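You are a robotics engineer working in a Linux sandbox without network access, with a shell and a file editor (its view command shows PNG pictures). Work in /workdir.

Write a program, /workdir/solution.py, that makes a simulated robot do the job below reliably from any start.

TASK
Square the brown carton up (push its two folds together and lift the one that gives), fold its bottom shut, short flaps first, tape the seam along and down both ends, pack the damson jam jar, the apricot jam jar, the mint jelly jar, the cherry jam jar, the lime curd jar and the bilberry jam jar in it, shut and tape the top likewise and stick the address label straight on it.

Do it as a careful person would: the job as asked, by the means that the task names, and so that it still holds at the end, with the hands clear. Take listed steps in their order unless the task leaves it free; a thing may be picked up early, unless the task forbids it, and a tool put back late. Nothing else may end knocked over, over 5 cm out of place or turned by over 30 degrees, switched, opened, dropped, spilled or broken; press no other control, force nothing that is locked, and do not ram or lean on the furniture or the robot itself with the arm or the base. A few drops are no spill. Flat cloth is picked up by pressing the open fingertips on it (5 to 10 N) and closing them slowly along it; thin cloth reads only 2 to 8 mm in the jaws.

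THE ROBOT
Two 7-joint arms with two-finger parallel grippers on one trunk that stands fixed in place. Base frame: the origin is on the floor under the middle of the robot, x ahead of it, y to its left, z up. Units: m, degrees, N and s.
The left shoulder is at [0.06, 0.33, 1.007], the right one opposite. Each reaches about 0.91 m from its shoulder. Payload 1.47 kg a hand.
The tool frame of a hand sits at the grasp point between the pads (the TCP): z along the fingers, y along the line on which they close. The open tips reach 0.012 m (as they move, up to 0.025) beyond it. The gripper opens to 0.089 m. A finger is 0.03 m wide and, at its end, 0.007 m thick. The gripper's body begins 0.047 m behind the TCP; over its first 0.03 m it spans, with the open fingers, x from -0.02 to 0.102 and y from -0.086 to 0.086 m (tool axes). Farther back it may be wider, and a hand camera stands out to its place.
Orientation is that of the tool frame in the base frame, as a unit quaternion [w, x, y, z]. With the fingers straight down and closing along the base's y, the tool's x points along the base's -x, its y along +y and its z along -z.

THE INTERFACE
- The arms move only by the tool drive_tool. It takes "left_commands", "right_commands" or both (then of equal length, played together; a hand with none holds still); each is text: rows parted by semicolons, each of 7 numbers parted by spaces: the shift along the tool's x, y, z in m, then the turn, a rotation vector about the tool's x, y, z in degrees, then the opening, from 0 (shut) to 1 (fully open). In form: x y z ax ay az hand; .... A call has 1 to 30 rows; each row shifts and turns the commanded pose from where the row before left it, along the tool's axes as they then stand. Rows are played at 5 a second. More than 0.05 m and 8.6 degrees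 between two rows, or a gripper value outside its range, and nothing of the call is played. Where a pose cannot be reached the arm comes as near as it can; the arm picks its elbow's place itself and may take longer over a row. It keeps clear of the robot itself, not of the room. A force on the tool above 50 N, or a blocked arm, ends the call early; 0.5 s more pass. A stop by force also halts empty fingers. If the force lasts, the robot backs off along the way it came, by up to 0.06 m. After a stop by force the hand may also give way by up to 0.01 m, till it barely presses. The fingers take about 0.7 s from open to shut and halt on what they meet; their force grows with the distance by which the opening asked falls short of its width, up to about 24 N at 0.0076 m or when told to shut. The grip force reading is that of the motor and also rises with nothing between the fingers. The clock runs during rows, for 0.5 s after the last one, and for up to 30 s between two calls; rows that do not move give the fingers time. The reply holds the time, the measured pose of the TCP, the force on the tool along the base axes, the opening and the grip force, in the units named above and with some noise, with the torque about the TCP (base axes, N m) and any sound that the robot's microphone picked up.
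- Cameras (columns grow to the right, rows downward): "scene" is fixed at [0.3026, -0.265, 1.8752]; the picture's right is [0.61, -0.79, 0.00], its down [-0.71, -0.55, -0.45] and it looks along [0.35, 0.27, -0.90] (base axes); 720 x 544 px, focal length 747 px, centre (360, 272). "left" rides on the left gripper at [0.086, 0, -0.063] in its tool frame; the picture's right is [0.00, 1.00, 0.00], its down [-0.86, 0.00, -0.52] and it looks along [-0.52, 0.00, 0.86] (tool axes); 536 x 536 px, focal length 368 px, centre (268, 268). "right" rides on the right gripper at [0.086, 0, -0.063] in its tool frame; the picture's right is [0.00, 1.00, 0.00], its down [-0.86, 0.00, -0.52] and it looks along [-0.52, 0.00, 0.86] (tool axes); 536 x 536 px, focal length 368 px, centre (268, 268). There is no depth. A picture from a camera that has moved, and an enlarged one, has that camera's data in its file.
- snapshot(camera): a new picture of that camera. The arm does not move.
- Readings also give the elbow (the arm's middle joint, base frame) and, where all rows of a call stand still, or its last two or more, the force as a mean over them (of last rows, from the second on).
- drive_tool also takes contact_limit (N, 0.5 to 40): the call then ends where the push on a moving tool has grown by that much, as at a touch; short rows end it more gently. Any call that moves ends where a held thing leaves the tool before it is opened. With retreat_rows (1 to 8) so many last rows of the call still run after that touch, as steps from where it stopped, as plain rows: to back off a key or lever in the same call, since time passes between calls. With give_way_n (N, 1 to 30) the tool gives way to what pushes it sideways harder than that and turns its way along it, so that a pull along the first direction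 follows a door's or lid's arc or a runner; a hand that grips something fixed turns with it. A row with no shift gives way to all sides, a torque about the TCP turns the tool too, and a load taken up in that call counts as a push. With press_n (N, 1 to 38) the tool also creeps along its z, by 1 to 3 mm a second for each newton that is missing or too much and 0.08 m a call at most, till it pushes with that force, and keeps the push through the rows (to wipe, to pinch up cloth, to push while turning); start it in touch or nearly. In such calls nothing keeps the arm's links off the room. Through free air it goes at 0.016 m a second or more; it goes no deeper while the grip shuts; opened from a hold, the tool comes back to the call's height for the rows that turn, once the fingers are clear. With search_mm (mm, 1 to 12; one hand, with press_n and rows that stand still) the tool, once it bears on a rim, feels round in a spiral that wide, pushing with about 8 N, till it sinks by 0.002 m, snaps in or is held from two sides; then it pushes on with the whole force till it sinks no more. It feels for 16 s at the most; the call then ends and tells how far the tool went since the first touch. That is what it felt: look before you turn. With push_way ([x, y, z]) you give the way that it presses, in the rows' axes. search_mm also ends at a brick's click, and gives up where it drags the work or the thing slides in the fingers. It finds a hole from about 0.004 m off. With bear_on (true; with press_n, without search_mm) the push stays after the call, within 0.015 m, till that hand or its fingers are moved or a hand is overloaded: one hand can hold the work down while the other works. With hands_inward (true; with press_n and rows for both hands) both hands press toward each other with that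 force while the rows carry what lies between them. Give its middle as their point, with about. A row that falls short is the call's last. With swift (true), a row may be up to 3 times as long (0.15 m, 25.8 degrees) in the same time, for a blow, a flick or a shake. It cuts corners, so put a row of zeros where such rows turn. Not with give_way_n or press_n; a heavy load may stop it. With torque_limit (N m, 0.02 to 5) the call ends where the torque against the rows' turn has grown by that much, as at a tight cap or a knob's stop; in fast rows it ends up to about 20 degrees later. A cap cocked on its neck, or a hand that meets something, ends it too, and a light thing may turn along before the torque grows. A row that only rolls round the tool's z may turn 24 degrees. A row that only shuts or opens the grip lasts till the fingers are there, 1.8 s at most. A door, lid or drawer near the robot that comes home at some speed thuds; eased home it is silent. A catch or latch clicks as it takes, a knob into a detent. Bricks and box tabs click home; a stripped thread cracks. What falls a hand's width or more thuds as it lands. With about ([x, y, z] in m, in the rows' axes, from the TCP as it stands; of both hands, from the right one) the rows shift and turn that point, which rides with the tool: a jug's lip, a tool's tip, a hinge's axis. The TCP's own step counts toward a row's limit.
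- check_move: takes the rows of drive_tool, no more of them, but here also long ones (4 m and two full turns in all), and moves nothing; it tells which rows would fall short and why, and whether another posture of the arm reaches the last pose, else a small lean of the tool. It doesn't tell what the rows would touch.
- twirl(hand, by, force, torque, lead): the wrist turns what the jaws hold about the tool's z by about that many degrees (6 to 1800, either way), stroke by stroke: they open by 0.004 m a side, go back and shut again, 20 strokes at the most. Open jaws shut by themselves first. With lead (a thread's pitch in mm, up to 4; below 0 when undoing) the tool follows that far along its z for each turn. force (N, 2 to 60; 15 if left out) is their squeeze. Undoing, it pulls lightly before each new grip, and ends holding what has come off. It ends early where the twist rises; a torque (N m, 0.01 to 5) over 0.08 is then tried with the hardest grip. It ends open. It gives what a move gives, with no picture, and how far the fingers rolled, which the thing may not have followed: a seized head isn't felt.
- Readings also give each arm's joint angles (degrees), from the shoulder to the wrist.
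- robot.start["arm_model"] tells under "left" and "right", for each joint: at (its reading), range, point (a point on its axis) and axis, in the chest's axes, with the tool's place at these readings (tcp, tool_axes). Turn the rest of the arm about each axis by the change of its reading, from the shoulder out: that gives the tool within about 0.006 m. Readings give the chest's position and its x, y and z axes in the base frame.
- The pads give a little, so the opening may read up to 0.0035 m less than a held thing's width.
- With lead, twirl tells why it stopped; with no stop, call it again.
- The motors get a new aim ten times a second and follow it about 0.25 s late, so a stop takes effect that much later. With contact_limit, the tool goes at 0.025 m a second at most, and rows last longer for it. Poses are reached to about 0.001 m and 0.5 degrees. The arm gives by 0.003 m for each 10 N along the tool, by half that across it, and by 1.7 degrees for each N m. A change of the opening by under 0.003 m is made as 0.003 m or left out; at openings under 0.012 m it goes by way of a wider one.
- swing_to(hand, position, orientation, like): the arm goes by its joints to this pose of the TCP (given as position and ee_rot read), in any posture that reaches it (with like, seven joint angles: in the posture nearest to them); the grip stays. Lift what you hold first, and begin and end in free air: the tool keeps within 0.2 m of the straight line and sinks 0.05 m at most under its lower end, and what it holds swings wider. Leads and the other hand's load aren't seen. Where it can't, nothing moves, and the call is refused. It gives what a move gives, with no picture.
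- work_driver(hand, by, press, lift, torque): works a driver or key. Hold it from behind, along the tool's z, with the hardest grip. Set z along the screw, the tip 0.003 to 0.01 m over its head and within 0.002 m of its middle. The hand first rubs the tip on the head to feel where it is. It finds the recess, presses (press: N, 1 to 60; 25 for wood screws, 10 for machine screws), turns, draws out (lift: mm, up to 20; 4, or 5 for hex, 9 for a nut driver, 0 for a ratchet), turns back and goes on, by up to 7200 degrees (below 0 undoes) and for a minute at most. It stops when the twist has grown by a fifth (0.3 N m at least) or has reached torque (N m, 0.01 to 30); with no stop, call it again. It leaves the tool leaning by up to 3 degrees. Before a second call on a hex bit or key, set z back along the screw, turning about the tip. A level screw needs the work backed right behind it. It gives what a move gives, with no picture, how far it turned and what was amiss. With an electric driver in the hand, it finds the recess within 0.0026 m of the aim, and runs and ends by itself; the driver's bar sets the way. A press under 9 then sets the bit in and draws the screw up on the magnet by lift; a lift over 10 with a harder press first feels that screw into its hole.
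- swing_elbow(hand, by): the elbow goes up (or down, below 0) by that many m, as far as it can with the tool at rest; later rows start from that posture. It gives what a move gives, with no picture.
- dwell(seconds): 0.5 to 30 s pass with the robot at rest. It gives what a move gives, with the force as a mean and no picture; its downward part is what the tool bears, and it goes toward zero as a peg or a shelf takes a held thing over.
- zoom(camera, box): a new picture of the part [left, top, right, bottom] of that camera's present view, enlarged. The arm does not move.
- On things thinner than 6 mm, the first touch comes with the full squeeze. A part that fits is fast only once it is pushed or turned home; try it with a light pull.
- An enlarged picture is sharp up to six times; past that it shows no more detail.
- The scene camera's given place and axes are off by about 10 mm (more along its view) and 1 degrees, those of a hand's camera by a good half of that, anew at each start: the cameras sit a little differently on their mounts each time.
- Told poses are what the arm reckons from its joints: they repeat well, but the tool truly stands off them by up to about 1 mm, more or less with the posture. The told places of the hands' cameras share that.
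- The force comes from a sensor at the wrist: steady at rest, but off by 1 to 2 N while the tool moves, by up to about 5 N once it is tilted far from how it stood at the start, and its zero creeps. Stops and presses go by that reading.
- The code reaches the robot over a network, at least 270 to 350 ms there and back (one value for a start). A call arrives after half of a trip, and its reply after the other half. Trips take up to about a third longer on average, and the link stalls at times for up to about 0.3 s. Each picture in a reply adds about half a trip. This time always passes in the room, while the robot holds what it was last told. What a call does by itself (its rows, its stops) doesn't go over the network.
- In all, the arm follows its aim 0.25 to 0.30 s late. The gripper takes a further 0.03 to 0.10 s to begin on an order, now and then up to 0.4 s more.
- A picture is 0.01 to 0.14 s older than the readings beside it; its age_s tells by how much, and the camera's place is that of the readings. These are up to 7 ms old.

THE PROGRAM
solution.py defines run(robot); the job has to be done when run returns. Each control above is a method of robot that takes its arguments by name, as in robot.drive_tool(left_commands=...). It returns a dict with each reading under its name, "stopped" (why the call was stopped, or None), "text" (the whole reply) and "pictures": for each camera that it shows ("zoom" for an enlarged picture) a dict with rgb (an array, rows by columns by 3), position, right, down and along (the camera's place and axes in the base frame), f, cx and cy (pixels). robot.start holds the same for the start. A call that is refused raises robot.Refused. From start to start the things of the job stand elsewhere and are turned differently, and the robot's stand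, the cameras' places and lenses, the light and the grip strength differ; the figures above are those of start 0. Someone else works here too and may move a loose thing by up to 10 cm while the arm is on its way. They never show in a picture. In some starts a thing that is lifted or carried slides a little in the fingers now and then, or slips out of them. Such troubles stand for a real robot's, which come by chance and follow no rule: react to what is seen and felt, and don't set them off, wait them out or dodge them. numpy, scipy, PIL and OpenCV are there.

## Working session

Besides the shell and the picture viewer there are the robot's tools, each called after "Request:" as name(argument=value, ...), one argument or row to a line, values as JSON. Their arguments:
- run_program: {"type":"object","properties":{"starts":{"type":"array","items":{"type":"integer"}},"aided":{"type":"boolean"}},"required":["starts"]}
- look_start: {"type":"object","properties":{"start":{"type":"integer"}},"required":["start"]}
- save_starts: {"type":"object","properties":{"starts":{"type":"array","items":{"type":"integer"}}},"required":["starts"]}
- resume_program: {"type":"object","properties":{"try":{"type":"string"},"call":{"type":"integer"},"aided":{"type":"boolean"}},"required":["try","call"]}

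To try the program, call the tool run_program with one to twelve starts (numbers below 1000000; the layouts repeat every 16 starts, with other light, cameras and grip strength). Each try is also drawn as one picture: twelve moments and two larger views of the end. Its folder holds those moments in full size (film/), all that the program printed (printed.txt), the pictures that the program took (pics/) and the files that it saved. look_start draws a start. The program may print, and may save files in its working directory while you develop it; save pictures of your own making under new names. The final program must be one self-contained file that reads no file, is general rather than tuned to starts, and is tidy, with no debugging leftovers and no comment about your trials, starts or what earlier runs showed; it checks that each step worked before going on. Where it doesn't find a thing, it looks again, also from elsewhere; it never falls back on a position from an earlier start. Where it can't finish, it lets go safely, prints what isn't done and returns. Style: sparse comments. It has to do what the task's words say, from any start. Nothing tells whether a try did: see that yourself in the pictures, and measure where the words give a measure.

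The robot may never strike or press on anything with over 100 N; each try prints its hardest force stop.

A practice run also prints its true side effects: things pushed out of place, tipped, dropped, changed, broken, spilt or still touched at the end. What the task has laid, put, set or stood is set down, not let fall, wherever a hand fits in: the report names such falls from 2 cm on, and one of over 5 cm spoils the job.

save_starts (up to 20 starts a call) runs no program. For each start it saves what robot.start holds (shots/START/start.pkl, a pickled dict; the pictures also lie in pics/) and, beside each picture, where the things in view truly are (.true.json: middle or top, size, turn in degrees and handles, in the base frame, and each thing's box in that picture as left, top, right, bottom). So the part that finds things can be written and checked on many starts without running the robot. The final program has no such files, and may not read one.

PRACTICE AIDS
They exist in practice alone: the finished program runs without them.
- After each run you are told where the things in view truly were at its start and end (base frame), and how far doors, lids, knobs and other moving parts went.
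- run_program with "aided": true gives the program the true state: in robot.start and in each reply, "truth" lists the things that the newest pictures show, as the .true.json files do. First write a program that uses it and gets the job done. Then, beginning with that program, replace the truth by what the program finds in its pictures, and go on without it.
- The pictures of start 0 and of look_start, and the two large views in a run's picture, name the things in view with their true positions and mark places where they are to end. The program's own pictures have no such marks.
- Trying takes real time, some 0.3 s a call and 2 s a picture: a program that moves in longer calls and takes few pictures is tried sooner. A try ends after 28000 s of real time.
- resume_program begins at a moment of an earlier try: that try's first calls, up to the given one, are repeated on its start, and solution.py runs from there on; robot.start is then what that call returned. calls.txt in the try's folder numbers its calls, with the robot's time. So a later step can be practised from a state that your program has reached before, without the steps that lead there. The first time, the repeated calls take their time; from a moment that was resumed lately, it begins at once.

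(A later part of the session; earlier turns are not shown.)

```bash
cd /workdir/dev; cat p0_core.py
```

```text
"""Erects a carton, packs six jars in it, tapes it shut and labels it."""
import colorsys
import re
from contextlib import suppress
from functools import partial

import cv2
import numpy as np
from scipy import ndimage
from scipy.optimize import least_squares, linear_sum_assignment
from scipy.spatial import KDTree
from scipy.spatial.transform import Rotation

A = np.array
norm = np.linalg.norm
X, Y, Z = np.eye(3)
SIDE = {'left': 1, 'right': -1}
TABLE = 0.74
STROKE = 0.0888
WRIST = 0.247
REACH = 0.685
CAMERA = A([0.086, 0, -0.063])
GAZE = A([-0.5174, 0, 0.8557])


class Snag(Exception):
    """A step did not work out."""


class Short(Snag):
    """An arm could not follow its way to the end."""


def unit(v):
    return A(v, float) / norm(v)


def cos(deg):
    return np.cos(np.radians(deg))


def sin(deg):
    return np.sin(np.radians(deg))


def wrap(deg, period=360):
    return (deg + period / 2) % period - period / 2


def heading(deg):
    return A([cos(deg), sin(deg), 0])


def azimuth(v):
    return np.degrees(np.arctan2(v[1], v[0]))


def level(p, z):
    return A([p[0], p[1], z])


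def rot(axis, deg):
    return Rotation.from_rotvec(unit(axis) * deg, degrees=True).as_matrix()


def turn_between(R, S):
    return Rotation.from_matrix(R.T @ S).as_rotvec(degrees=True)


def frame(z, x):
    """Tool axes as columns, from the fingers' direction and the camera's side."""
    z = unit(z)
    x = unit(x - z * (x @ z))
    return np.column_stack([x, np.cross(z, x), z])


def hanging(roll, tilt=(0, 0, 0)):
    """Tool axes with the fingers down and the camera toward roll, then tilted by a rotation vector."""
    return Rotation.from_rotvec(tilt, degrees=True).as_matrix() @ frame(-Z, heading(roll))


def tilt_and_roll(R):
    axis = np.cross(-Z, R[:, 2])
    tilt = axis / (norm(axis) + 1e-12) * np.degrees(np.arctan2(norm(axis), -R[2, 2]))
    return tilt, azimuth(Rotation.from_rotvec(-tilt, degrees=True).apply(R[:, 0]))


def tip(opening):
    """How far the fingertips reach beyond the TCP."""
    return np.interp(opening, [0, 0.25, 0.5, 0.75, 1], [0.025, 0.0248, 0.0235, 0.019, 0.012])


def touch(point, normal, R, opening=0.0, gap=0.0):
    """Goal that puts the fingertips on a surface."""
    reach = 0.012 * abs(R[:, 0] @ normal) + (opening * STROKE / 2 + 0.003) * abs(R[:, 1] @ normal) + 0.004
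    return point - R[:, 2] * (tip(opening) - 0.004) + normal * (reach + gap), R, opening


def viewpoint(eye, target, top):
    """Goal that has the hand camera look from eye at target, with the picture's top toward top."""
    R = frame(A(target) - eye, top) @ frame(GAZE, X).T
    return eye - R @ CAMERA, R


class Arms:
    """Moves the hands through goals: (position, axes, opening), where None or nothing means unchanged."""

    def __init__(self, robot):
        self.robot = robot
        self.last = robot.start
        self.heard = []
        self.holding, self.taken = {}, {}
        self.shoulder = {h: A(self.last['chest position']) + [0.06, 0.33 * s, 0] for h, s in SIDE.items()}
        self.aim = {h: (*self.pose(h), min(1.0, self.gap(h) / STROKE)) for h in SIDE}

    def call(self, name, **kw):
        reply = getattr(self.robot, name)(**kw)
        if 'left_position' in reply:
            self.last = reply
        for sounds in re.findall(r'heard: (.*)', reply['text']):
            self.heard += re.findall(r'\w+', sounds)
        return reply

    def pose(self, h):
        w, x, y, z = self.last[h + '_ee_rot']
        return A(self.last[h + '_position']), Rotation.from_quat([x, y, z, w]).as_matrix()

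    def gap(self, h):
        return self.last[h + '_opening']

    def force(self, h):
        return A(self.last[h + '_wrist_force'])

    def stretch(self, h, p, R):
        return p - WRIST * R[:, 2] - self.shoulder[h]

    def reaches(self, h, p, R, *_):
        return norm(self.stretch(h, p, R)) < REACH

    def wound(self, h, p, R):
        """How far the camera is turned from the far side of the hand; the wrist's end stop lies opposite."""
        return wrap(tilt_and_roll(R)[1] - azimuth(self.stretch(h, p, R) + 0.1 * X))

    def within_reach(self, h, p, R, opening=None):
        """The goal, with the hand tipped toward its shoulder as far as it takes to reach it."""
        for _ in range(30):
            if self.reaches(h, p, R):
                break
            R = rot(np.cross(R[:, 2], p - self.shoulder[h]), 2) @ R
        return p, R, opening

    def swivel(self, h, start, goal):
        """Axes along a leg; wide turns go the way round that keeps the wrist off its end stop."""
        turn = turn_between(start[1], goal[1])
        if norm(turn) < 45:
            return lambda t: start[1] @ Rotation.from_rotvec(t * turn, degrees=True).as_matrix()
        ends = []
        for p, R, _ in (start, goal):
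            wound = self.wound(h, p, R)
            joint = SIDE[h] * self.last[h + '_joint angles'][6]
            if R is start[1] and norm(turn_between(R, self.pose(h)[1])) < 5 and abs(wound - joint) > 270:
                wound += 360 * np.sign(joint)
            ends.append(np.r_[azimuth(self.stretch(h, p, R) + 0.1 * X) + wound, tilt_and_roll(R)[0]])
        mix = lambda t: ends[0] + t * (ends[1] - ends[0])
        return lambda t: hanging(mix(t)[0], mix(t)[1:])

    def trace(self, goals, step, turn):
        """Cuts the way into rows, drawing the wrist in where a turn would carry it out of reach."""
        poses = {h: [self.aim[h]] for h in goals}
        for k in range(max(map(len, goals.values()))):
            legs, rows = {}, 1
            for h, way in goals.items():
                start = poses[h][-1]
                wanted = (*way[k], None, None, None) if k < len(way) else (None,) * 3
                goal = [a if b is None else b for a, b in zip(start, wanted)]
                axes = self.swivel(h, start, goal)
                swept = 10 * max(norm(turn_between(axes(t), axes(t + 0.1))) for t in (0, 0.45, 0.9))
                rows = max(rows, int(np.ceil(max(norm(goal[0] - start[0]) / step, swept / turn) - 1e-3)))
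                legs[h] = start, goal, axes
            for h, (start, goal, axes) in legs.items():
                most = max(REACH - 0.01, *(norm(self.stretch(h, p, R)) for p, R, _ in (start, goal)))
                for t in np.arange(1, rows + 1) / rows:
                    p, R = start[0] + t * (goal[0] - start[0]), axes(t)
                    out = self.stretch(h, p, R)
                    poses[h].append((p - out * max(0, 1 - most / norm(out)), R, start[2] + t * (goal[2] - start[2])))
        return poses

    def go(self, goals, step=0.04, turn=8.0, hold=0, **options):
        """Plays the hands' lists of goals together. Tells whether a touch ended the move."""
        poses = self.trace(goals, step, turn)
        for way in poses.values():
            way += [way[-1]] * hold
        total = len(way) - 1
        for first in range(0, total, 30):
            rows = {h + '_commands': ';'.join(map(self.row, way[first:first + 30], way[first + 1:])) for h, way in poses.items()}
            reply = self.call('drive_tool', **rows, **options)
            stopped = reply['stopped']
            at = re.search(r'stopped in row (\d+)', reply['text'])
            done = min(first + (int(at[1]) if at else 30), total)
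            self.aim.update({h: way[done] for h, way in poses.items()})
            if not stopped and 'out of reach' not in reply['text']:
                self.check_holds()
                continue
            # Any stop takes the push off both hands.
            pushing = {h: [aim] for h, aim in self.aim.items() if h not in poses and norm(aim[0] - self.pose(h)[0]) > 0.003}
            self.aim = {h: (*self.pose(h), aim[2]) for h, aim in self.aim.items()}
            self.check_holds()
            if not stopped:
                raise Short('a hand did not reach its goal')
            if 'left the tool' in stopped:
                rest = {h: way[done:] for h, way in poses.items()}
                return self.go({**pushing, **rest}, min(0.045, max(step, 0.01) * 1.1), 8.3, **options)
            if 'contact_limit' not in options:
                raise Snag(stopped)
            if pushing:
                self.go(pushing)
            return True
        return False

    def check_holds(self):
        for h, width in self.holding.items():
            if self.gap(h) < width - 0.008:
                del self.holding[h]
                raise Snag('a thing slipped out of the %s hand' % h)

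    @staticmethod
    def row(a, b):
        return ' '.join('%.5f' % v for v in (*a[1].T @ (b[0] - a[0]), *turn_between(a[1], b[1]), b[2]))

    def move(self, h, p=None, R=None, opening=None, **options):
        return self.go({h: [(p, R, opening)]}, **options)

    def both(self, steps, **options):
        return self.go({h: [s[h] for s in steps] for h in SIDE}, **options)

    def shifted(self, h, by):
        return (self.aim[h][0] + by,)

    def raised(self, h, z):
        """Goal straight above the hand, no lower than z."""
        p, R, _ = self.aim[h]
        return self.within_reach(h, level(p, max(p[2], z)), R)

    def check_clasp(self, least):
        across = unit(level(self.aim['left'][0] - self.aim['right'][0], 0))
        if min(s * self.force(h) @ across for h, s in SIDE.items()) < least:
            raise Snag('the carton is not between the hands')

    def snap(self, camera):
        return self.call('snapshot', camera=camera)['pictures'][camera]

    def grip(self, h, width):
        self.move(h, opening=max(0, width - 0.016) / STROKE, hold=4)
        if abs(self.gap(h) - width) > 0.005:
            raise Snag('the %s hand missed its grip' % h)
        self.holding[h], self.taken[h] = width, self.aim[h][:2]

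    def release(self, h, gap):
        self.holding.pop(h, None)
        self.move(h, opening=gap / STROKE, hold=3)

    def rest(self):
        """Brings both hands to their resting places, and unwinds the arms."""
        homes = {h: (A([0.42, 0.33 * s, 1.12]), hanging(0), 1.0) for h, s in SIDE.items()}
        away = lambda h: norm(self.aim[h][0] - homes[h][0]) > 0.003 or self.aim[h][2] < 1
        for hands in (SIDE, ['left'], ['right']):
            if any(map(away, hands)):
                with suppress(Short):
                    self.go({h: [self.raised(h, 1.08), homes[h]] for h in hands})
        for h, (p, R, _) in homes.items():
            if away(h) or abs(A(self.last[h + '_joint angles'])[[0, 2, 4]]).max() > 25:
                x, y, z, w = Rotation.from_matrix(R).as_quat()
                with suppress(self.robot.Refused):
                    self.call('swing_to', hand=h, position=p.tolist(), orientation=[w, x, y, z], like=[0, 0, 0, 110, 0, 70, 0])
                    self.aim[h] = (*self.pose(h), self.aim[h][2])
```

```bash
cd /workdir/dev; cat p1_vision.py
```

```text
JARS = {'damson jam': 262, 'apricot jam': 33, 'mint jelly': 145, 'cherry jam': 357, 'lime curd': 54, 'bilberry jam': 214}
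LID = 0.805
LID_RADIUS = 0.0221
FALLEN = 0.765
HUB, HUB_RADIUS = A([-0.1055, 0.058, 0.798]), 0.0365
# The carton is measured from the middle of its walls, with x along the seam.
LONG, WIDE, HIGH = 0.123, 0.089, 0.0525


def ring(count):
    angles = np.arange(count) * 360 / count
    return np.column_stack([cos(angles), sin(angles), np.zeros(count)])


def blur(image, sigma):
    return cv2.GaussianBlur(image, (0, 0), sigma)


def sample(image, uv):
    """Interpolated values of an image at (column, row) places."""
    flat = np.float32(uv).reshape(-1, 2)
    size = len(flat)
    grid = np.resize(flat, (-(-size // 1000), 1000, 2))
    values = cv2.remap(image, grid, None, cv2.INTER_LINEAR, borderMode=cv2.BORDER_REPLICATE)
    return values.reshape(-1, *image.shape[2:])[:size].reshape(*uv.shape[:-1], *image.shape[2:])


def tones(rgb):
    """Lightness, redness and yellowness, as logarithms so that the light's strength drops out."""
    r, g, b = np.moveaxis(np.log(rgb + 8), -1, 0)
    return np.stack([(r + g + b) / 3, r - g, g - b], -1)


def peaks(score, least, apart):
    rows, columns = np.nonzero((score >= ndimage.maximum_filter(score, apart)) & (score > least))
    return sorted(zip(rows, columns), key=lambda at: -score[at])


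class View:
    """A hand camera's picture, with the camera's place corrected for how it sits on its mount."""

    def __init__(self, picture, hand, gap, mount):
        self.hand = hand
        self.rgb = np.float32(picture['rgb'])
        self.smoothed = {}
        self.told = A(picture['position']), np.column_stack([picture[k] for k in ('right', 'down', 'along')])
        self.f, self.centre = picture['f'], A([picture['cx'], picture['cy']])
        self.remount(mount)
        self.open = self.clear_of_fingers(gap)

    def remount(self, mount):
        self.eye = self.told[0] + self.told[1] @ mount[:3]
        self.axes = self.told[1] @ Rotation.from_rotvec(mount[3:]).as_matrix()

    def clear_of_fingers(self, gap):
        mask = np.ones(self.rgb.shape[:2], np.float32)
        axes = np.column_stack([Y, np.cross(GAZE, Y), GAZE])
        for s in (-1, 1):
            corners = A([[x, s * (gap / 2 + y), z] for x in (-0.016, 0.016)
                         for y, z in ((0, tip(gap / STROKE)), (0.008, tip(gap / STROKE)), (0.03, -0.04), (-0.01, -0.05))])
            seen = (corners - CAMERA) @ axes
            cv2.fillConvexPoly(mask, cv2.convexHull(np.int32(self.centre + self.f * seen[:, :2] / seen[:, 2:])), 0)
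        mask = cv2.erode(mask, np.ones((45, 45)))
        mask[:2] = mask[-2:] = mask[:, :2] = mask[:, -2:] = 0
        return mask

    def project(self, points):
        seen = (points - self.eye) @ self.axes
        return self.centre + self.f * seen[..., :2] / np.maximum(seen[..., 2:], 1e-3)

    def on_plane(self, uv, z):
        ray = self.axes @ np.r_[(uv - self.centre) / self.f, 1]
        return self.eye + ray * (z - self.eye[2]) / ray[2]

    def colours(self, points):
        return sample(self.rgb, self.project(points))

    def tones(self, sigma):
        if sigma not in self.smoothed:
            self.smoothed[sigma] = blur(tones(self.rgb), sigma)
        return self.smoothed[sigma]

    def shows(self, points):
        return sample(self.open, self.project(points)) > 0.99

    def overhead(self, z, pitch, reach=0.42):
        """The picture laid on a level plane: places, colours and where they are valid."""
        steps = np.arange(-reach, reach, pitch)
        x, y = np.meshgrid(self.eye[0] + steps, self.eye[1] + steps, indexing='ij')
        places = np.dstack([x, y, np.full_like(x, z)])
        return places, self.colours(places), self.shows(places)


def disc_contrast(image, inner, outer):
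    """How far an image falls off outward, on all but a few sides, around each pixel."""
    at = lambda shift: np.roll(image, tuple(-np.round(shift[:2]).astype(int)), (0, 1))
    falls = np.sort([at(inner * d) - at(outer * d) for d in ring(16)], 0)
    return falls[2:8].mean(0)


def fit_circle(view, centre, radius, channel, slack=0.005):
    """Middle and radius of a level disc that is brighter in channel than what lies round it, and the share of its rim found."""
    spokes = ring(48)
    radii = radius + np.arange(-slack, slack, 0.00025)
    for _ in range(2):
        profile = channel(view.colours(centre + spokes[:, None] * radii[:, None]))
        fall = -ndimage.gaussian_filter(profile, (0.7, 3), order=(0, 1), mode=('wrap', 'nearest'))
        found = radii[fall.argmax(1)] - radius
        miss = lambda q: spokes[:, :2] @ q[:2] + q[2] - found
        fit = least_squares(miss, np.zeros(3), loss='cauchy', f_scale=0.0005)
        centre = centre + np.r_[fit.x[:2], 0]
    return centre, radius + fit.x[2], np.mean(abs(fit.fun) < 0.0012) * (abs(fit.x[2]) < 0.003)


def gingham(view, centre):
    """How strongly a disc is chequered, the colour that its dark checks take away, and how white it is."""
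    steps = np.arange(-16, 16) * 0.001
    offsets = np.dstack([*np.meshgrid(steps, steps), np.zeros((32, 32))])
    patch = view.colours(centre + offsets)
    grey = patch.sum(2)
    window = np.outer(np.hanning(32), np.hanning(32))
    power = abs(np.fft.fft2((grey - grey.mean()) * window, (128, 128))) ** 2
    waves = np.hypot(*np.meshgrid(*[np.fft.fftfreq(128)] * 2))
    crossed = np.minimum(power, np.roll(np.rot90(power), 1, 0))
    checks = crossed[(waves > 1 / 10) & (waves < 1 / 7)].max() / power.sum() * 100
    low, high = np.quantile(grey, [0.3, 0.7])
    light, dark = patch[grey >= high].mean(0), patch[grey <= low].mean(0)
    return checks, 1 - dark / light, np.median(patch.min(2))


def mismatch(name, hues):
    """How far the hues seen on a lid lie from that of the named jar."""
    return np.median([abs(wrap(hue - JARS[name])) for hue in hues if hue is not None] or [25])


def fit_lid(view, centre):
    return fit_circle(view, centre, LID_RADIUS, lambda rgb: rgb[..., 2] + 0.5 * rgb[..., 1])


def find_lids(view, z=LID):
    """Middles and hues of the jar lids that a picture shows. A lid in glare has no hue."""
    pitch = 0.002
    places, rgb, valid = view.overhead(z, pitch)
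    blue = blur(rgb[..., 2], 1.1)
    score = disc_contrast(blue, 0.018 / pitch, 0.028 / pitch) / (blur(blue, 4) + 20) * ndimage.minimum_filter(valid, 27)
    lids = []
    for at in peaks(score, 0.05, 15)[:12]:
        centre, _, rim = fit_lid(view, places[at])
        checks, tint, white = gingham(view, centre)
        chequered = checks > 0.22 and tint.max() > 0.04
        if (chequered and rim > 0.45 or white > 235 and rim > 0.7) and all(norm(centre - other) > 0.03 for other, _ in lids):
            lids.append((centre, 360 * colorsys.rgb_to_hsv(*1 - tint)[0] if chequered else None))
    return lids


def gather(sightings, within):
    """Groups sightings, each of which begins with a place, by that place."""
    groups = []
    for sighting in sightings:
        near = [g for g in groups if norm(np.mean([s[0] for s in g], 0) - sighting[0]) < within]
        if near:
            near[0].append(sighting)
        else:
            groups.append([sighting])
    return groups


def fit_mounts(views):
    """How the two cameras sit on their mounts, such that all pictures agree on the lids' places and show their true size."""
    sightings = [(c, view, view.project(c), view.project(c + fit_lid(view, c)[1] * X)) for view in views for c, _ in find_lids(view)]
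    groups = gather(sightings, 0.035)
    leeway = np.tile([0.004, 0.004, 0.008, 0.008, 0.008, 0.008], 2)

    def miss(q):
        for view in views:
            view.remount(q[:6] if view.hand == 'left' else q[6:])
        places = [A([view.on_plane(uv, LID) for _, view, uv, _ in group]) for group in groups]
        sizes = [(norm(view.on_plane(rim, LID) - view.on_plane(uv, LID)) - LID_RADIUS) / (0.005 * norm(view.eye - c) ** 2)
                 for c, view, uv, rim in sightings]
        return np.concatenate([(p - p.mean(0)).ravel() / 0.0005 for p in places] + [sizes, 0.6 * q / leeway])

    q = least_squares(miss, np.zeros(12), x_scale=leeway, loss='soft_l1').x
    q = least_squares(miss, q, x_scale=leeway, loss='cauchy', f_scale=2).x
    return {'left': q[:6], 'right': q[6:]}


def place(points, poses):
    """Points of a thing's own frame, for each of its poses (x, y, yaw)."""
    x, y, yaw = np.moveaxis(A(poses, float)[..., None, :], -1, 0)
    a, b, z = np.moveaxis(A(points, float), -1, 0)
    c, s = cos(yaw), sin(yaw)
    return np.stack(np.broadcast_arrays(x + c * a - s * b, y + s * a + c * b, z), -1)


def sides(corners):
    return list(zip(corners, np.roll(corners, -1, 0)))


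def rectangle(x0, x1, y0, y1, z):
    return A([[x0, y0, z], [x1, y0, z], [x1, y1, z], [x0, y1, z]])


class Outline:
    """A thing's edges, in short pieces. A step tells how the tones change from an edge's right to its left."""

    def __init__(self, edges, step=None, panels=(), piece=0.04):
        pieces = []
        for a, b in edges:
            count = max(1, round(norm(b - a) / piece))
            along = (np.arange(4 * count) + 0.5) / (4 * count)
            pieces.append((a + along[:, None] * (b - a)).reshape(count, 4, 3))
        self.pieces = np.concatenate(pieces)
        self.step, self.panels = step, panels

    def unhidden(self, view, pose):
        points = place(self.pieces.reshape(-1, 3), pose)
        seen = view.shows(points)
        for panel in self.panels:
            corner, a, _, b = place(panel, pose)
            normal = unit(np.cross(a - corner, b - corner))
            depth = (points - corner) @ normal
            share = depth / (depth - (view.eye - corner) @ normal + 1e-9)
            hit = points + share[:, None] * (view.eye - points) - corner
            inside = [abs(hit @ side / (side @ side) - 0.5) < 0.5 - 0.003 / norm(side) for side in (a - corner, b - corner)]
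            seen &= ~((abs(depth) > 0.005) & (share > 0) & (share < 1) & inside[0] & inside[1])
        return self.pieces[seen.reshape(-1, 4).all(1)]

    def strengths(self, view, pieces, poses, sigma):
        uv = view.project(place(pieces.reshape(-1, 3), poses)).reshape(len(poses), -1, 4, 2)
        run = uv[:, :, 3:] - uv[:, :, :1]
        left = run[..., ::-1] * [1, -1] / (norm(run, axis=-1, keepdims=True) + 1e-6) * 1.2 * sigma
        change = (sample(view.tones(sigma), uv + left) - sample(view.tones(sigma), uv - left)).mean(2)
        size = norm(change * [1, 2, 2], axis=-1) if self.step is None else change @ self.step
        return size / (abs(size) + 0.15)

    def fit(self, views, pose, slack, turn):
        """The best pose within slack and turn of the given one, and how well the edges show there."""
        pose, span = A(pose, float), A([slack, slack, turn])
        radius = norm(self.pieces[..., :2], axis=-1).max()
        for sigma in (4, 2, 1, 1):
            pitch = A([1, 1, np.degrees(1 / radius)]) * min(0.0013 * sigma, span[0] / 3)
            grids = [np.arange(-n, n + 1) * p for n, p in zip(np.ceil(span / pitch), pitch)]
            poses = pose + np.stack(np.meshgrid(*grids), -1).reshape(-1, 3)
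            seen = [(view, self.unhidden(view, pose)) for view in views]
            seen = [(view, pieces) for view, pieces in seen if len(pieces)]
            count = sum(len(pieces) for _, pieces in seen)
            if count < len(self.pieces) / 5:
                return pose, 0.0
            score = np.concatenate([sum(self.strengths(view, pieces, batch, sigma).sum(1) for view, pieces in seen)
                                    for batch in np.array_split(poses, 1 + len(poses) // 2000)]) / count
            pose, span = poses[score.argmax()], 1.2 * pitch
        return pose, score.max()


class Plan:
    """The table top seen from above, put together from several pictures."""
    PITCH = 0.004

    def __init__(self, views, z=TABLE):
        self.xs, self.ys = np.arange(0.2, 1.05, self.PITCH), np.arange(-0.8, 0.8, self.PITCH)
        x, y = np.meshgrid(self.xs, self.ys, indexing='ij')
        self.places = np.dstack([x, y, np.full_like(x, z)])
        layers = np.ma.masked_array([sample(view.tones(1), view.project(self.places)) for view in views],
                                    [np.dstack([~view.shows(self.places)] * 3) for view in views])
        self.tones = np.float32(np.ma.median(layers, 0).filled(0))
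        self.light, self.red, self.yellow = np.moveaxis(self.tones, -1, 0)
        self.brown = (self.yellow > 0.16) & (self.yellow > self.red - 0.12)

    def at(self, image, points):
        return sample(np.float32(image), (points[..., 1::-1] - [self.ys[0], self.xs[0]]) / self.PITCH)

    def front_edge(self):
        share = self.brown[self.xs < 0.6][:, abs(self.ys + 0.05) < 0.5].mean(1)
        return self.xs[np.cumsum(share - 0.45).argmin()] + self.PITCH / 2

    def free_top(self, edge):
        """Places for a jar's lid that lie well inside the table's top."""
        beyond = self.ys[self.brown[self.xs > edge + 0.02][:90].mean(0) < 0.3]
        left, right = beyond[beyond > 0.4].min(initial=0.8), beyond[beyond < -0.4].max(initial=-0.8)
        return block([edge + 0.045, right + 0.05, LID], [0.8, left - 0.05, LID], 0.012)[::2]

    def blots(self):
        """Places where something of a jar's size differs in colour from its surroundings, the clearest first."""
        chroma = np.uint8(np.clip(128 + 100 * self.tones * [0, 1, 1], 0, 255))
        odd = np.minimum(norm(np.float32(chroma) - cv2.medianBlur(chroma, 33), axis=-1), 50)
        return [self.places[at] for at in peaks(blur(odd, 3.5), 15, 13)]

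    def card(self):
        """The two ends of the instruction card's foot."""
        white = (abs(self.yellow) < 0.16) & (abs(self.red) < 0.16) & (self.light > np.median(self.light[self.brown]) - 0.3)
        white &= self.places[..., 0] > self.front_edge() + 0.2
        white = ndimage.binary_opening(ndimage.binary_closing(white, iterations=2), iterations=2)
        parts, count = ndimage.label(white)
        if not count:
            return None
        part = parts == 1 + np.bincount(parts.ravel())[1:].argmax()
        columns = np.nonzero(part.any(0))[0]
        foot = self.places[part.argmax(0)[columns], columns, :2]
        if len(foot) < 50:
            return None
        lines = [(a, unit(b - a)) for a, b in zip(foot[::2], foot[30::2])]
        on_line = max((abs((foot - a) @ [d[1], -d[0]]) < 0.007 for a, d in lines), key=np.sum)
        line, ends = np.polyfit(foot[on_line, 1], foot[on_line, 0], 1), foot[on_line][[0, -1], 1]
        return np.column_stack([np.polyval(line, ends), ends, [TABLE] * 2])


def find_fallen(views, near):
    """Pose of a jar that lies on its side, with its x toward the lid, and how well it shows."""
    point = lambda x, radius, angle: A([x, radius * sin(angle), FALLEN + radius * cos(angle)])
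    edges = [(point(-0.03, 0.025, s * 84), point(0.016, 0.025, s * 84)) for s in (-1, 1)]
    for x in (-0.0325, 0.022, 0.0325):
        edges += [(point(x, 0.023, angle), point(x, 0.023, angle + 35)) for angle in range(-70, 70, 35)]
    outline = Outline(edges, piece=0.012)
    return max((outline.fit(views, [*near[:2], yaw], 0.02, 45) for yaw in range(-180, 180, 90)), key=lambda f: f[1])


def flat_outline():
    half = [(0.133, 0.035), (0.133, 0.202), (0.05, 0.202), (0.05, 0.206)]
    half = [(0.05, -0.206), (0.05, -0.202), (0.137, -0.202), (0.137, 0.035)] + half
    corners = A([(x, y, TABLE + 0.007) for x, y in half + [(-x, y) for x, y in half[::-1]]])
    edges = [(a, b) for a, b in sides(corners) if norm(b - a) > 0.01]
    return Outline(edges, A([0, -0.5, -1.5]))


def find_flat(views):
    """Pose of the flat carton; its x runs from the bottom flaps to the top flaps."""
    plan = Plan(views)
    inner, outer = (Outline(sides(rectangle(-0.137 - m, 0.137 + m, -0.205 - m, 0.205 + m, 0)), piece=1).pieces.reshape(-1, 3) for m in (-0.01, 0.01))
    poses = np.stack(np.meshgrid(np.arange(0.44, 0.8, 0.008), np.arange(-0.3, 0.25, 0.008), np.arange(-45, 46, 3)), -1).reshape(-1, 3)
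    within, without = place(inner, poses), place(outer, poses)
    contrast = np.clip(abs(plan.at(plan.yellow, without) - plan.at(plan.yellow, within)), 0, 0.12) * plan.at(plan.brown, within)
    score = contrast.mean(1) - plan.at(plan.yellow, within).std(1)
    return flat_outline().fit(views, poses[score.argmax()], 0.012, 4)


def tube_outline(angle):
    """The opened carton lying on a long wall, with its x along the tube and its end walls at angle."""
    shift, top = 0.085 * cos(angle), TABLE + 0.004 + 0.17 * sin(angle)
    low, high = rectangle(-0.135, 0.135, shift - 0.123, shift + 0.123, TABLE), rectangle(-0.136, 0.136, -shift - 0.122, -shift + 0.122, top)
    walls = [A([low[k], low[k + 1], high[k + 1], high[k]]) for k in (0, 2)]
    return Outline(sides(low) + sides(high) + list(zip(low, high)), panels=walls + [high])


def box_outline(state, height):
    """The standing carton, with its upper flaps open, spread, folded or shut."""
    low, rim = (rectangle(-LONG, LONG, -WIDE, WIDE, z) for z in (TABLE, height + 0.051))
    panels = [A([*foot, *head[::-1]]) for foot, head in zip(sides(low), sides(rim))]
    edges = sides(low) + list(zip(low, rim))
    angles = {'open': (0, 0), 'spread': (-33, 0), 'folded': (48, 90), 'shut': (90, 90)}[state]
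    for k, (a, b) in enumerate(sides(rim)):
        angle, along = angles[k % 2], unit(b - a)
        out = (0.083 if k % 2 else 0.086) * (rot(along, -angle) @ Z)
        flap = A([a + 0.003 * along, b - 0.003 * along, b - 0.003 * along + out, a + 0.003 * along + out])
        panels.append(flap)
        edges += [(a, b)] * bool(angle) + sides(flap)[1:] * (angle < 90)
    return Outline(edges, panels=panels)


def find_tube(views, near):
    """Pose of the squared carton, which still lies, and how well it shows."""
    pose, _ = tube_outline(80).fit(views, near, 0.12, 15)
    return max((tube_outline(angle).fit(views, pose, 0.025, 4) for angle in range(68, 100, 4)), key=lambda f: f[1])


def taped_share(views, pose, top):
    """The share of the seam that is more orange than the flaps beside it."""
    line = lambda v: place([[u, v, top] for u in np.linspace(-0.11, 0.11, 23)], pose)
    taped = False
    for view in views:
        orange = [sample(view.tones(1), view.project(line(v))) @ [0, 1, 1] for v in (-0.008, 0.008, -0.05, 0.05)]
        taped |= np.minimum(*orange[:2]) - np.maximum(*orange[2:]) > 0.12
    return taped.mean()


def find_gun(views):
    """Pose of the lying tape gun: its roller's place, and the way from its handle to there."""
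    redness = lambda rgb: tones(rgb) @ np.float32([0, 1, -1])
    hubs = []
    for view in views:
        places, rgb, valid = view.overhead(HUB[2], 0.003)
        score = disc_contrast(blur(redness(rgb), 1), 9, 14) * ndimage.minimum_filter(valid, 25)
        for at in peaks(score, 0.4, 15)[:1]:
            centre, _, rim = fit_circle(view, places[at], HUB_RADIUS, redness)
            if rim > 0.6:
                hubs.append((centre, view))
    if not hubs:
        return None
    group = max(gather(hubs, 0.02), key=len)
    hub = np.mean([centre for centre, _ in group], 0)
    yaws = np.arange(-180, 180, 0.25)
    poses = np.column_stack([np.tile(hub[:2], (len(yaws), 1)), yaws])
    score = 0
    for _, view in group:
        lines = [place([[a, b - 0.027, 0.778] for a in np.linspace(-0.17, -0.08, 10)], poses) for b in (-0.006, 0.006, -0.019, 0.019)]
        red = [np.clip(redness(view.colours(line)), -0.1, 0.6) for line in lines]
        score += ((red[0] + red[1] - red[2] - red[3]) * view.shows(lines[0])).mean(1)
    yaw = yaws[ndimage.gaussian_filter1d(score, 6, mode='wrap').argmax()]
    return np.r_[place([-HUB], [*hub[:2], yaw])[0, :2], yaw]


def hub_gauge(view, gun):
    """A function that tells from the hand's picture how far off its place the rim of the gripped gun's hub lies."""
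    offsets = np.arange(-0.012, 0.012, 0.0002)
    spokes = view.project(place(HUB + ring(48)[26:33, None] * (HUB_RADIUS + offsets[:, None]), gun))
    return lambda later: offsets[np.diff(sample(later.tones(8), spokes) @ [0, 1, -1]).argmin(1)]


def find_label(views, z=0.816, near=None):
    """Pose of the label, with its x from the bar code to the heading."""
    white = Outline(sides(rectangle(-0.057, 0.057, -0.038, 0.038, z)), A([0.5, -0.5, -0.5]))
    band = Outline(sides(rectangle(-0.024, -0.008, -0.033, 0.033, z)), A([0, 1, -0.5]))
    found = []
    for view in views:
        places, rgb, valid = view.overhead(z, 0.004)
        blue = np.log(rgb[..., 2] + 30)
        score = disc_contrast(blur(blue, 2), 6, 16) * ndimage.minimum_filter(valid, 15)
        for at in peaks(score, 0.15, 15)[:3] if near is None else [None]:
            pose, fit = white.fit([view], [*(places[at] if near is None else near)[:2], 0], 0.025, 90)
            ways = A([pose, pose + [0, 0, 180]])
            red = band.strengths(view, band.pieces, ways, 4).mean(1)
            found.append((fit + red.max(), ways[red.argmax()]))
    if not found:
        return None, 0
    score, pose = max(found, key=lambda f: f[0])
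    pose, fit = white.fit(views, pose, 0.004, 3)
    return np.r_[pose[:2], wrap(pose[2])], score
```

```bash
cd /workdir/dev; sed -n 1,450p p2_job.py
```

```text
JAR_WIDTH = 0.05
JAR_GRIP = 0.8
LEANS = (0, 15, 30, 45)
SLOTS = [(u, v) for u in (-0.042, 0.042) for v in (-0.056, 0, 0.056)]
PACKED_LID = LID + 0.008
ON_FLAPS, UPRIGHT, LYING = 0.876, 0.7925, 0.828
WORK_YAW = -15
GUN_GRIP = A([-0.203, 0.032, 0.769])
ROLLER = A([0.203, 0.032, 0])
ROLLER_RADIUS = 0.0125
TAIL = 0.007
ROUNDS = 6
FEEDER_TOP = 0.816
LABEL_END = A([0.04, 0.04, HIGH])


def seat(pose, z, turn=np.eye(3)):
    """A function that takes a goal from a thing's own frame into the base frame."""
    axes = rot(Z, pose[2]) @ turn
    return lambda p, R, opening=None: (level(pose, z) + axes @ p, axes @ R, opening)


def pair(at, goals):
    return {h: at(*goal) for h, goal in goals.items()}


def moved(goal, by):
    return (goal[0] + by, *goal[1:])


def backed(goal, distance):
    return moved(goal, -distance * goal[1][:, 2])


def block(low, high, pitch=0.015):
    grids = [np.linspace(a, b, 2 + int((b - a) / pitch)) for a, b in zip(low, high)]
    return np.stack(np.meshgrid(*grids), -1).reshape(-1, 3)


def drum(top, radius):
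    rim = ring(int(500 * radius)) * radius
    return top + np.concatenate([rim - depth * Z for depth in (0, 0.02, 0.04)] + [0.6 * rim[::2], 0.2 * rim[::6]])


def hand_distance(points, goals):
    """How near a hand comes to each of the points on its way through the goals."""
    nearest = np.full(len(points), np.inf)
    for p, R, opening in goals:
        w = opening * STROKE / 2
        boxes = A([[[-0.016, w, -0.012], [0.016, w + 0.008, tip(opening)]], [[-0.016, w, -0.03], [0.016, w + 0.022, -0.012]],
                   [[-0.02, 0, -0.06], [0.02, w + 0.04, -0.03]], [[-0.04, 0, -0.3], [0.04, 0.05, -0.047]],
                   [[-0.057, 0, -0.121], [0, 0.03, -0.081]], [[0, 0, -0.095], [0.107, 0.045, -0.06]]])
        seen = (points - p) @ R
        seen[:, 1] = abs(seen[:, 1])
        outside = np.maximum(np.maximum(boxes[:, None, 0] - seen, seen - boxes[:, None, 1]), 0)
        nearest = np.minimum(nearest, norm(outside, axis=-1).min(0))
    return nearest


def clearance(points, goals):
    return hand_distance(points, goals).min(initial=1.0)


def rectangle_distance(points, pose, half):
    seen = (points - level(pose, 0)) @ rot(Z, pose[2])
    return norm(np.maximum(abs(seen[..., :2]) - half, 0), axis=-1)


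def fold_grips(angle, squeeze):
    """The hands at the two folds of a carton that has opened by angle, measured from the left fold."""
    reach = tip(0.5)
    fold = A([0, -0.24 - 0.17 * cos(angle), 0.002 + 0.17 * sin(angle)])
    R = rot(X, np.degrees(np.arctan2(fold[2] - 0.004, -fold[1])) * -1) @ hanging(-90)
    right = fold - R @ [squeeze - 0.015, 0, reach - 0.006 - 0.01 * min(1, angle / 60)]
    lean = 0.9 * max(0, angle - 45)
    L = rot(X, -lean) @ hanging(-90)
    height = 0.0025 + 0.03 * sin(lean)
    inward = squeeze + ((height - 0.004) * cos(angle) / sin(angle) if lean else 0)
    return {'left': (A([0, -inward, height]) - L @ [0.015, 0, reach], L, 0.5), 'right': (right, R, 0.5)}


def squaring(flat, advance, x):
    """The hands' goals that open the flat carton and bring it straight, and where it lies on the way."""
    start = np.r_[place([[0, 0.205, 0]], flat)[0, :2], flat[2]]
    end = A([x, flat[1] + 0.205 - advance, 0])
    steps, covered = [], []
    for angle in np.r_[2:16:1.2, 16:30:2.4, 30:105:3.7]:
        fold = start + (end - start) * (cos(2) - cos(angle)) / (cos(2) - cos(104))
        steps.append(pair(seat(fold, TABLE), fold_grips(angle, np.interp(angle, [16, 30, 60, 90], [0.014, 0.01, 0.004, 0.001]))))
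        half = 0.12 + 0.085 * max(0, cos(angle))
        covered.append((np.r_[place([[0, -half, 0]], fold)[0, :2], fold[2]], (0.137, half)))
    return pair(seat(start, TABLE), fold_grips(2, -0.007)), steps, covered, end


def clasp(half, height, tilt, squeeze, camera):
    """Fingertips on the walls at y = +-half, the hands leaning toward z by tilt and their cameras toward camera * z."""
    corner = 0.012 * np.sign(tilt)
    goals = {}
    for h, s in SIDE.items():
        R = frame(-s * cos(tilt) * Y - sin(tilt) * Z, camera * Z)
        goals[h] = A([0, s * (half + 0.004 - squeeze), height + corner]) - R @ [corner * camera, 0, tip(0.3) - 0.004], R, 0.3
    return goals


def flap_pinches(angle, opening, leans, beyond=0.0):
    """The hands at the edges of the long flaps, which stand outward by angle."""
    goals = {}
    for (h, s), lean in zip(SIDE.items(), leans):
        edge = A([0, s * 0.087, 0.0505]) + rot(X, -s * angle) @ [0, 0, 0.0865 + beyond]
        goals[h] = edge, rot(X, -s * min(angle, 66)) @ rot(Y, -lean) @ hanging(0), opening
    return goals


def on_flap(outward, along, angle, radius):
    """Place and normal on the outside of a flap that is folded in by angle."""
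    hinge = outward * (0.121 if outward[0] else 0.087) + Z * (0.047 if outward[0] else 0.0505)
    normal = outward * cos(angle) + Z * sin(angle)
    return hinge + along + radius * (Z * cos(angle) - outward * sin(angle)) + 0.002 * normal, normal


def short_flap_pushes(angle, gap=0.0):
    """The open left hand pushes the far flap, and ends astride both; the right one pushes the near flap."""
    L = rot(Y, -25 * max(0, 1 - angle / 80)) @ rot(X, -22) @ hanging(-90)
    p = touch(*on_flap(X, 0.022 * Y, angle, 0.0745), L, 0, gap)[0] + 0.013 * L[:, 2] + STROKE / 2 * L[:, 1]
    R = rot(Z, 15) @ rot(Y, -55) @ hanging(0)
    return {'left': (p, L, 1.0), 'right': touch(*on_flap(-X, 0.015 * Y, angle, 0.055), R, 0, gap)}


def long_flap_push(h, angle, gap=0.0):
    s = SIDE[h]
    return touch(*on_flap(s * Y, -0.02 * X, angle, 0.07), rot(X, -55 * s) @ hanging(0), 0, gap)


def fallen_grips():
    """Grips across a fallen jar, and whether the hand leans over the lid far enough to stand the jar up."""
    righting = [(A([0.012, 0, 0.006]), rot(Y, lean) @ hanging(roll)) for lean, roll in ((30, 0), (20, 0), (50, 180))]
    plain = [(R @ [0, 0, -0.012], R) for side in (0, -15, 15) for lean in (0, -20, 20, -40) for roll in (0, 180)
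             for R in [rot(X, side) @ rot(Y, lean * cos(roll)) @ hanging(roll)]]
    return [((*grip, 0.75), k < len(righting)) for k, grip in enumerate(righting + plain)]


def gun_grip(gun):
    return place([GUN_GRIP], gun)[0], hanging(gun[2])


class Roller:
    """Leads the tape gun's roller round the carton. A step is a place (u, z) on its outline,
    the way the outline faces there (0 at the far end, 90 on top) and the gun's tilt."""

    def __init__(self, arms, carton, height):
        self.arms, self.at, self.axes = arms, seat(carton, height), rot(Z, carton[2])
        self.offset, self.idle = np.zeros(3), np.zeros(3)
        self.step, self.torn = None, False
        # Held level and on edge, the gun rests on a finger and can't twist out of the grip.
        self.beside = seat(carton, 0.95)(A([0.05, -0.27, 0]), frame(Y, X))

    def goal(self, u, z, facing, tilt, push=0.0, gap=0.0):
        """The hand's goal for a step, allowing for how the arm gives under the push."""
        normal = A([cos(facing), 0, sin(facing)])
        R = frame(Y, A([sin(tilt), 0, -cos(tilt)]))
        give = push * (0.00065 * normal + 0.00135 * (normal @ R[:, 1]) * R[:, 1])
        return self.at(A([u, 0, z]) + (ROLLER_RADIUS + gap) * normal - give + self.offset - R @ ROLLER, R)

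    def come(self):
        self.step = LONG, 0.1, 0, 12
        over = self.goal(*self.step, gap=0.02)
        self.arms.go({'right': [self.arms.within_reach('right', *goal[:2]) for goal in (moved(over, A([-0.05, -0.2, 0.02])), over)]}, hold=1)

    def roll(self, *steps, push=6.0):
        """Rolls through the steps, then corrects the way by the push that is felt. Tells that push."""
        self.step = _, _, facing, tilt = steps[-1]
        self.arms.go({'right': [self.goal(*step, push) for step in steps]}, step=0.008, turn=4, hold=2)
        normal = A([cos(facing), 0, sin(facing)])
        felt = (self.arms.force('right') - self.idle) @ self.axes @ normal
        self.offset += normal * np.clip(felt - push, -5, 5) * (0.00065 + 0.00135 * cos(facing - tilt) ** 2) * 0.8
        return felt

    def bear(self, step, push):
        """Feels for the carton till the roller pushes on it."""
        for _ in range(6):
            felt = self.roll(step, push=push)
            if felt > 0.8 * push:
                return
        if felt < 0.4 * push:
            raise Snag('the roller does not meet the carton')

    def climb(self):
        """Sticks the tape to the far end and takes it up onto the top."""
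        self.arms.move('right', *self.goal(LONG, TAIL, 0, 8, gap=0.018), hold=3)
        self.idle = self.arms.force('right')
        self.arms.heard.clear()
        self.roll((LONG, TAIL, 0, 6), push=1.5)
        self.bear((LONG, TAIL, 0, 6), 6)
        self.roll((LONG, 0.025, 0, 6))
        if 'rip' not in self.arms.heard:
            raise Snag('the tape does not stick')
        self.roll(*[(LONG, HIGH, facing, 6) for facing in (0, 30, 60)])
        self.roll((LONG, HIGH, 90, 6), (0.106, HIGH, 90, 6))
        self.bear((0.1, HIGH, 90, 6), 6)
        self.roll((0.06, HIGH, 90, 10))

    def descend(self):
        """Takes the tape down the near end, and tips the gun till its blade cuts."""
        # A hard push would lock the roller on the corner, so it goes round lightly.
        corner = [(-0.118, HIGH, 90, 63, 5), (-0.12, HIGH, 115, 65, 4), (-LONG, 0.049, 145, 67, 2.5),
                  (-LONG, 0.049, 175, 68, 1), (-LONG, 0.042, 180, 68, 1)]
        self.arms.go({'right': [self.goal(*step) for step in corner]}, step=0.008, turn=4)
        self.bear((-LONG, 0.042, 180, 68), 5)
        self.roll((-LONG, 0.02, 180, 68), push=5)
        self.torn = 'snap' in self.arms.heard
        self.roll((-LONG, TAIL, 180, 68), push=5)
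        self.arms.heard.clear()
        self.arms.go({'right': [self.goal(-LONG, TAIL, 180, tilt, push) for tilt, push in ((62, 3), (56, 2), (50, 1), (44, 1), (38, 1))]})
        for z, tilt, push in ((TAIL, 34, 1), (TAIL, 31, 1), (0.009, 30, 3), (0.012, 28, 5)):
            self.step = -LONG, z, 180, tilt
            self.arms.move('right', *self.goal(*self.step, push), turn=5, hold=1)
            if self.arms.heard[-1:] == ['snap']:
                return
        raise Snag('the tape is not cut')

    def leave(self):
        way = [self.beside]
        if self.step:
            u, _, facing, tilt = self.step
            away = self.goal(u, 0.13, facing, tilt, gap=0.03)
            way[:0] = self.goal(*self.step, gap=0.025), away, moved(away, A([-0.8 * u, -0.2, 0]))
        self.arms.go({'right': [self.arms.within_reach('right', *goal[:2]) for goal in way]})


class Job:
    def __init__(self, robot):
        self.arms = Arms(robot)
        self.mounts = {h: np.zeros(6) for h in SIDE}
        self.jars, self.packed = {}, {}
        self.work = self.gun = self.gun_home = self.label = self.carton = self.height = None
        self.state = 'flat'
        self.retries = 0

    # Looking

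    def view(self, h):
        return View(self.arms.snap(h), h, self.arms.gap(h), self.mounts[h])

    def aside(self, h):
        """Shifts the cameras' places for a second look."""
        return A([(0, 0, 0), (0.03, 0.04 * SIDE[h], 0), (-0.04, -0.02 * SIDE[h], 0.02)][self.retries % 3])

    def look_round(self):
        """Pictures of the whole table, from four places for each hand."""
        self.arms.rest()
        ways = {}
        for h, s in SIDE.items():
            ways[h] = [viewpoint(self.aside(h) + [0.56, 0.42 * s, 1.22], [0.6, 0.33 * s, TABLE], -s * Y),
                       viewpoint(self.aside(h) + [0.46, 0.25 * s, 1.27], [0.53, 0.25 * s, TABLE], X),
                       viewpoint(self.aside(h) + [0.52, 0.44 * s, 1.2], [0.58, 0.55 * s, TABLE], s * Y),
                       viewpoint(self.aside(h) + [0.54, 0.16 * s, 1.2], [0.6, 0.26 * s, TABLE], s * Y)][::s]
        views = []
        for k in range(4):
            self.arms.go({h: [(*ways[h][k], 1.0)] for h in SIDE}, hold=1)
            views += [self.view(h) for h in SIDE]
        self.arms.rest()
        return views

    def look_down(self, h, target, top, height=0.3):
        eye = target + height * Z + self.aside(h)
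        while not self.arms.reaches(h, *viewpoint(eye, target, top)):
            eye = eye + 0.02 * unit(level(self.arms.shoulder[h] - eye, 0))
        self.arms.move(h, *viewpoint(eye, target, top), 1.0, hold=1)
        return self.view(h)

    def look_at_carton(self):
        middle = level(self.carton, self.height)
        goals = {h: viewpoint(middle + [-0.12, 0.24 * s, 0.3] + self.aside(h), middle, Z) for h, s in SIDE.items()}
        self.arms.go({h: [self.arms.raised(h, goal[0][2]), (*goal, 1.0)] for h, goal in goals.items()}, hold=1)
        return [self.view(h) for h in SIDE]

    def find_carton(self):
        """Finds the carton in the state that it should be in. Gives the pictures."""
        for _ in range(3):
            views = self.look_at_carton()
            if self.state == 'tube':
                pose, fit = find_tube(views, self.carton)
            else:
                outline = box_outline(self.state, self.height)
                pose, fit = max((outline.fit(views, self.carton, *span) for span in ((0.02, 6), (0.12, 20))), key=lambda f: f[1])
            if fit < 0.38:
                raise Snag('the carton is not to be seen as it should be')
            shift, self.carton = norm((pose - self.carton)[:2]), pose
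            if shift < 0.04:
                break
        return views

    def name_jars(self, views):
        """Gives each jar that is not packed yet the place of the lid that matches its colour best. Tells whether all have one."""
        groups = gather([lid for view in views for lid in find_lids(view)], 0.02)
        groups = [g for g in groups if all(norm(g[0][0] - p) > 0.03 for p in self.packed.values())]
        names = [name for name in JARS if name not in self.packed]
        costs = A([[mismatch(name, [hue for _, hue in g]) + 10 / len(g) for g in groups] for name in names]).reshape(len(names), len(groups))
        self.jars = {names[i]: np.median([c for c, _ in groups[k]], 0) for i, k in zip(*linear_sum_assignment(costs))}
        return len(self.jars) == len(names)

    def follow_jars(self, view):
        """Notes where the jars in a picture stand now. Tells their names."""
        lids = [lid for lid in find_lids(view) if all(norm(lid[0] - p) > 0.03 for p in self.packed.values())]
        names = list(self.jars)
        costs = A([[mismatch(name, [hue]) + 300 * norm(c - self.jars[name]) for c, hue in lids] for name in names])
        seen = {names[i]: lids[k][0] for i, k in zip(*linear_sum_assignment(np.minimum(costs, 50))) if costs[i, k] < 50}
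        self.jars.update(seen)
        return list(seen)

    def calibrate(self, views):
        """Adds a close look at a lid with each camera, which tells its distance well."""
        if not self.name_jars(views):
            raise Snag('not all jars are to be seen')
        close = []
        for h, s in SIDE.items():
            lid = min(self.jars.values(), key=lambda p: norm(p - [0.55, 0.3 * s, LID]))
            close.append(self.look_down(h, lid - 0.03 * X, X, 0.2))
            self.arms.rest()
        self.mounts = fit_mounts(views + close)

    def find_things(self, views):
        """Finds all but the jars; the first time, it also calibrates the cameras and chooses where to work."""
        if self.work is None:
            self.calibrate(views)
        gun, (label, whiteness) = find_gun(views), find_label(views)
        self.gun = self.gun if gun is None else gun
        self.label = label if whiteness > 0.9 else self.label
        if self.gun is None or self.label is None:
            raise Snag('the tape gun or the label is not to be seen')
        if self.state == 'flat':
            self.flat, fit = find_flat(views)
            if fit < 0.18:
                raise Snag('the flat carton is not to be seen')
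        else:
            self.find_carton()
        if self.work is None:
            plan = Plan(views)
            edge = plan.front_edge()
            self.card, self.spots = plan.card(), plan.free_top(edge)
            self.work = A([np.clip(edge + 0.135, 0.555, 0.6), 0.01, WORK_YAW])

    def find_fallen_jar(self, views):
        """Takes close looks at the places where a jar may lie on its side."""
        blots = A(Plan(views, FALLEN + 0.01).blots())
        distance = lambda points: KDTree(points[:, :2]).query(blots[:, :2])[0]
        fits = [find_fallen(views, p) for p in blots[(distance(self.obstacles()) > 0.015) & (distance(self.spots) < 0.06)]]
        for near, _ in sorted(fits, key=lambda f: -f[1])[:4]:
            view = self.look_down('left' if near[1] > 0 else 'right', level(near, FALLEN) - 0.02 * X, X, 0.26)
            self.arms.rest()
            pose, fit = find_fallen([view], near)
            if fit > 0.68 and all(norm((lid - near)[:2]) > 0.04 for lid, _ in find_lids(view)):
                return pose
        raise Snag('not all jars are to be seen')

    def survey(self):
        """Finds all the things on the table, and stands up a jar that has fallen over."""
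        for _ in range(ROUNDS):
            views = self.look_round()
            self.find_things(views)
            if self.name_jars(views):
                return
            self.stand_jar(self.find_fallen_jar(views))
        raise Snag('a jar does not stay upright')

    # Keeping clear

    def fixtures(self):
        """Points on the things that stay where they are."""
        gun = [block([-0.295, 0.021, 0.76], [-0.16, 0.043, 0.785]), block([-0.06, -0.013, 0.76], [0.013, 0.03, HUB[2]]), drum(HUB, 0.054)]
        clouds = [place(block([-0.057, -0.06, TABLE], [0.085, 0.06, FEEDER_TOP]), self.label), place(np.concatenate(gun), self.gun)]
        if self.card is not None:
            foot = np.linspace(*self.card, 30)
            clouds += [foot + up * A([0.3, 0, 1]) for up in np.arange(0, 0.28, 0.015)]
        return np.concatenate(clouds)

    def obstacles(self, without=None):
        clouds = [self.fixtures()] + [drum(p, JAR_WIDTH / 2) for name, p in (self.jars | self.packed).items() if name != without]
        if self.state != 'flat':
            outline = tube_outline(90) if self.state == 'tube' else box_outline(self.state, self.height)
            clouds.append(place(outline.pieces.reshape(-1, 3), self.carton))
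        return np.concatenate(clouds)

    def plan_squaring(self):
        """The least shift of the flat carton, and the least advance of its left fold, that leave the hands room."""
        fixtures = self.fixtures()
        shifts = sorted(block([-0.1, -0.12, 0], [0.04, 0.12, 0], 0.0201), key=norm)
        for shift in [np.zeros(3)] + shifts:
            for advance in (0.15, 0.2):
                ready, steps, covered, _ = squaring(self.flat + shift, advance, self.work[0])
                goals = [(h, goal) for step in [ready] + steps[::3] for h, goal in step.items()]
                if all(self.arms.reaches(h, *goal) for h, goal in goals) and clearance(fixtures, [g for _, g in goals]) > 0.008:
                    return shift, advance, [g for _, g in goals], covered
        raise Snag('there is no room to open the carton')

    def in_the_way(self, spots, goals=(), covered=(), margin=0.0):
        rooms = [hand_distance(spots - 0.023 * Z, goals) - 0.043, rectangle_distance(spots, self.work, (0.5, 0.17)) - 0.06,
                 norm((spots - place([GUN_GRIP], self.gun))[:, :2], axis=1) - 0.1]
        return np.min(rooms + [rectangle_distance(spots, pose, half) - 0.035 for pose, half in covered], 0) < margin

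    # Jars

    def jar_grips(self, h, spot, lean):
        out = azimuth(spot - self.arms.shoulder[h])
        for turn in np.arange(-60, 61, 10) if lean else np.arange(-90, 91, 15):
            p, R = level(spot, JAR_GRIP - 0.01 * lean / 45), rot(Z, out + turn) @ rot(Y, -lean) @ hanging(0)
            if self.arms.reaches(h, p + 0.09 * Z, R) and norm(self.arms.stretch(h, p, R)) > 0.27:
                yield (p, R, 0.85), 2e-5 * abs(turn)
                yield (p, R, 0.7), 2e-5 * abs(turn) + 0.008

    def best_grip(self, name, spot, hands, leans):
        """Hand, goal and lean for holding a jar at spot, and how much room there is."""
        others = self.obstacles(name)
        others = others[norm(others - spot, axis=1) < 0.35]
        choices = []
        for h in hands:
            for lean in leans:
                for goal, cost in self.jar_grips(h, spot, lean):
                    room = clearance(others, [goal, backed(goal, 0.03), backed(goal, 0.06)])
                    merit = min(room, 0.016) - 1e-4 * lean - cost + 0.02 * SIDE[h] * spot[1]
                    choices.append((merit, h, goal, lean, room))
        return max(choices, key=lambda c: c[0])[1:] if choices else (None, None, 0, -1)

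    def travel(self, h, goal, height, **options):
        """Goes to the goal no lower than height."""
        over = self.arms.within_reach(h, level(goal[0], max(goal[0][2], height)), goal[1])
        self.arms.go({h: [self.arms.raised(h, height), over, goal]}, **options)

    def pick_jar(self, name, leans):
        """Looks at the jar from close by, follows it if it has moved, and lifts it."""
        arms = self.arms
        for _ in range(4):
            spot = self.jars[name]
            h, goal, lean, room = self.best_grip(name, spot, SIDE, leans)
            if room < 0.002:
                raise Snag('there is no way to grip the %s jar' % name)
            for other, s in SIDE.items():
                if other != h and (s * arms.aim[other][0][1] < 0.25 or arms.aim[other][0][2] < 0.88):
                    self.travel(other, (A([0.42, 0.33 * s, 1.05]), hanging(0)), 1.0)
            self.travel(h, backed(goal, 0.11), self.headroom(), hold=1)
            if name not in self.follow_jars(self.view(h)):
                raise Snag('the %s jar is not where it was' % name)
            if norm(self.jars[name] - spot) < 0.008:
                break
        else:
            raise Snag('the %s jar does not stay put' % name)
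        self.take_jar(h, moved(goal, self.jars[name] - spot))
        return h, lean
```

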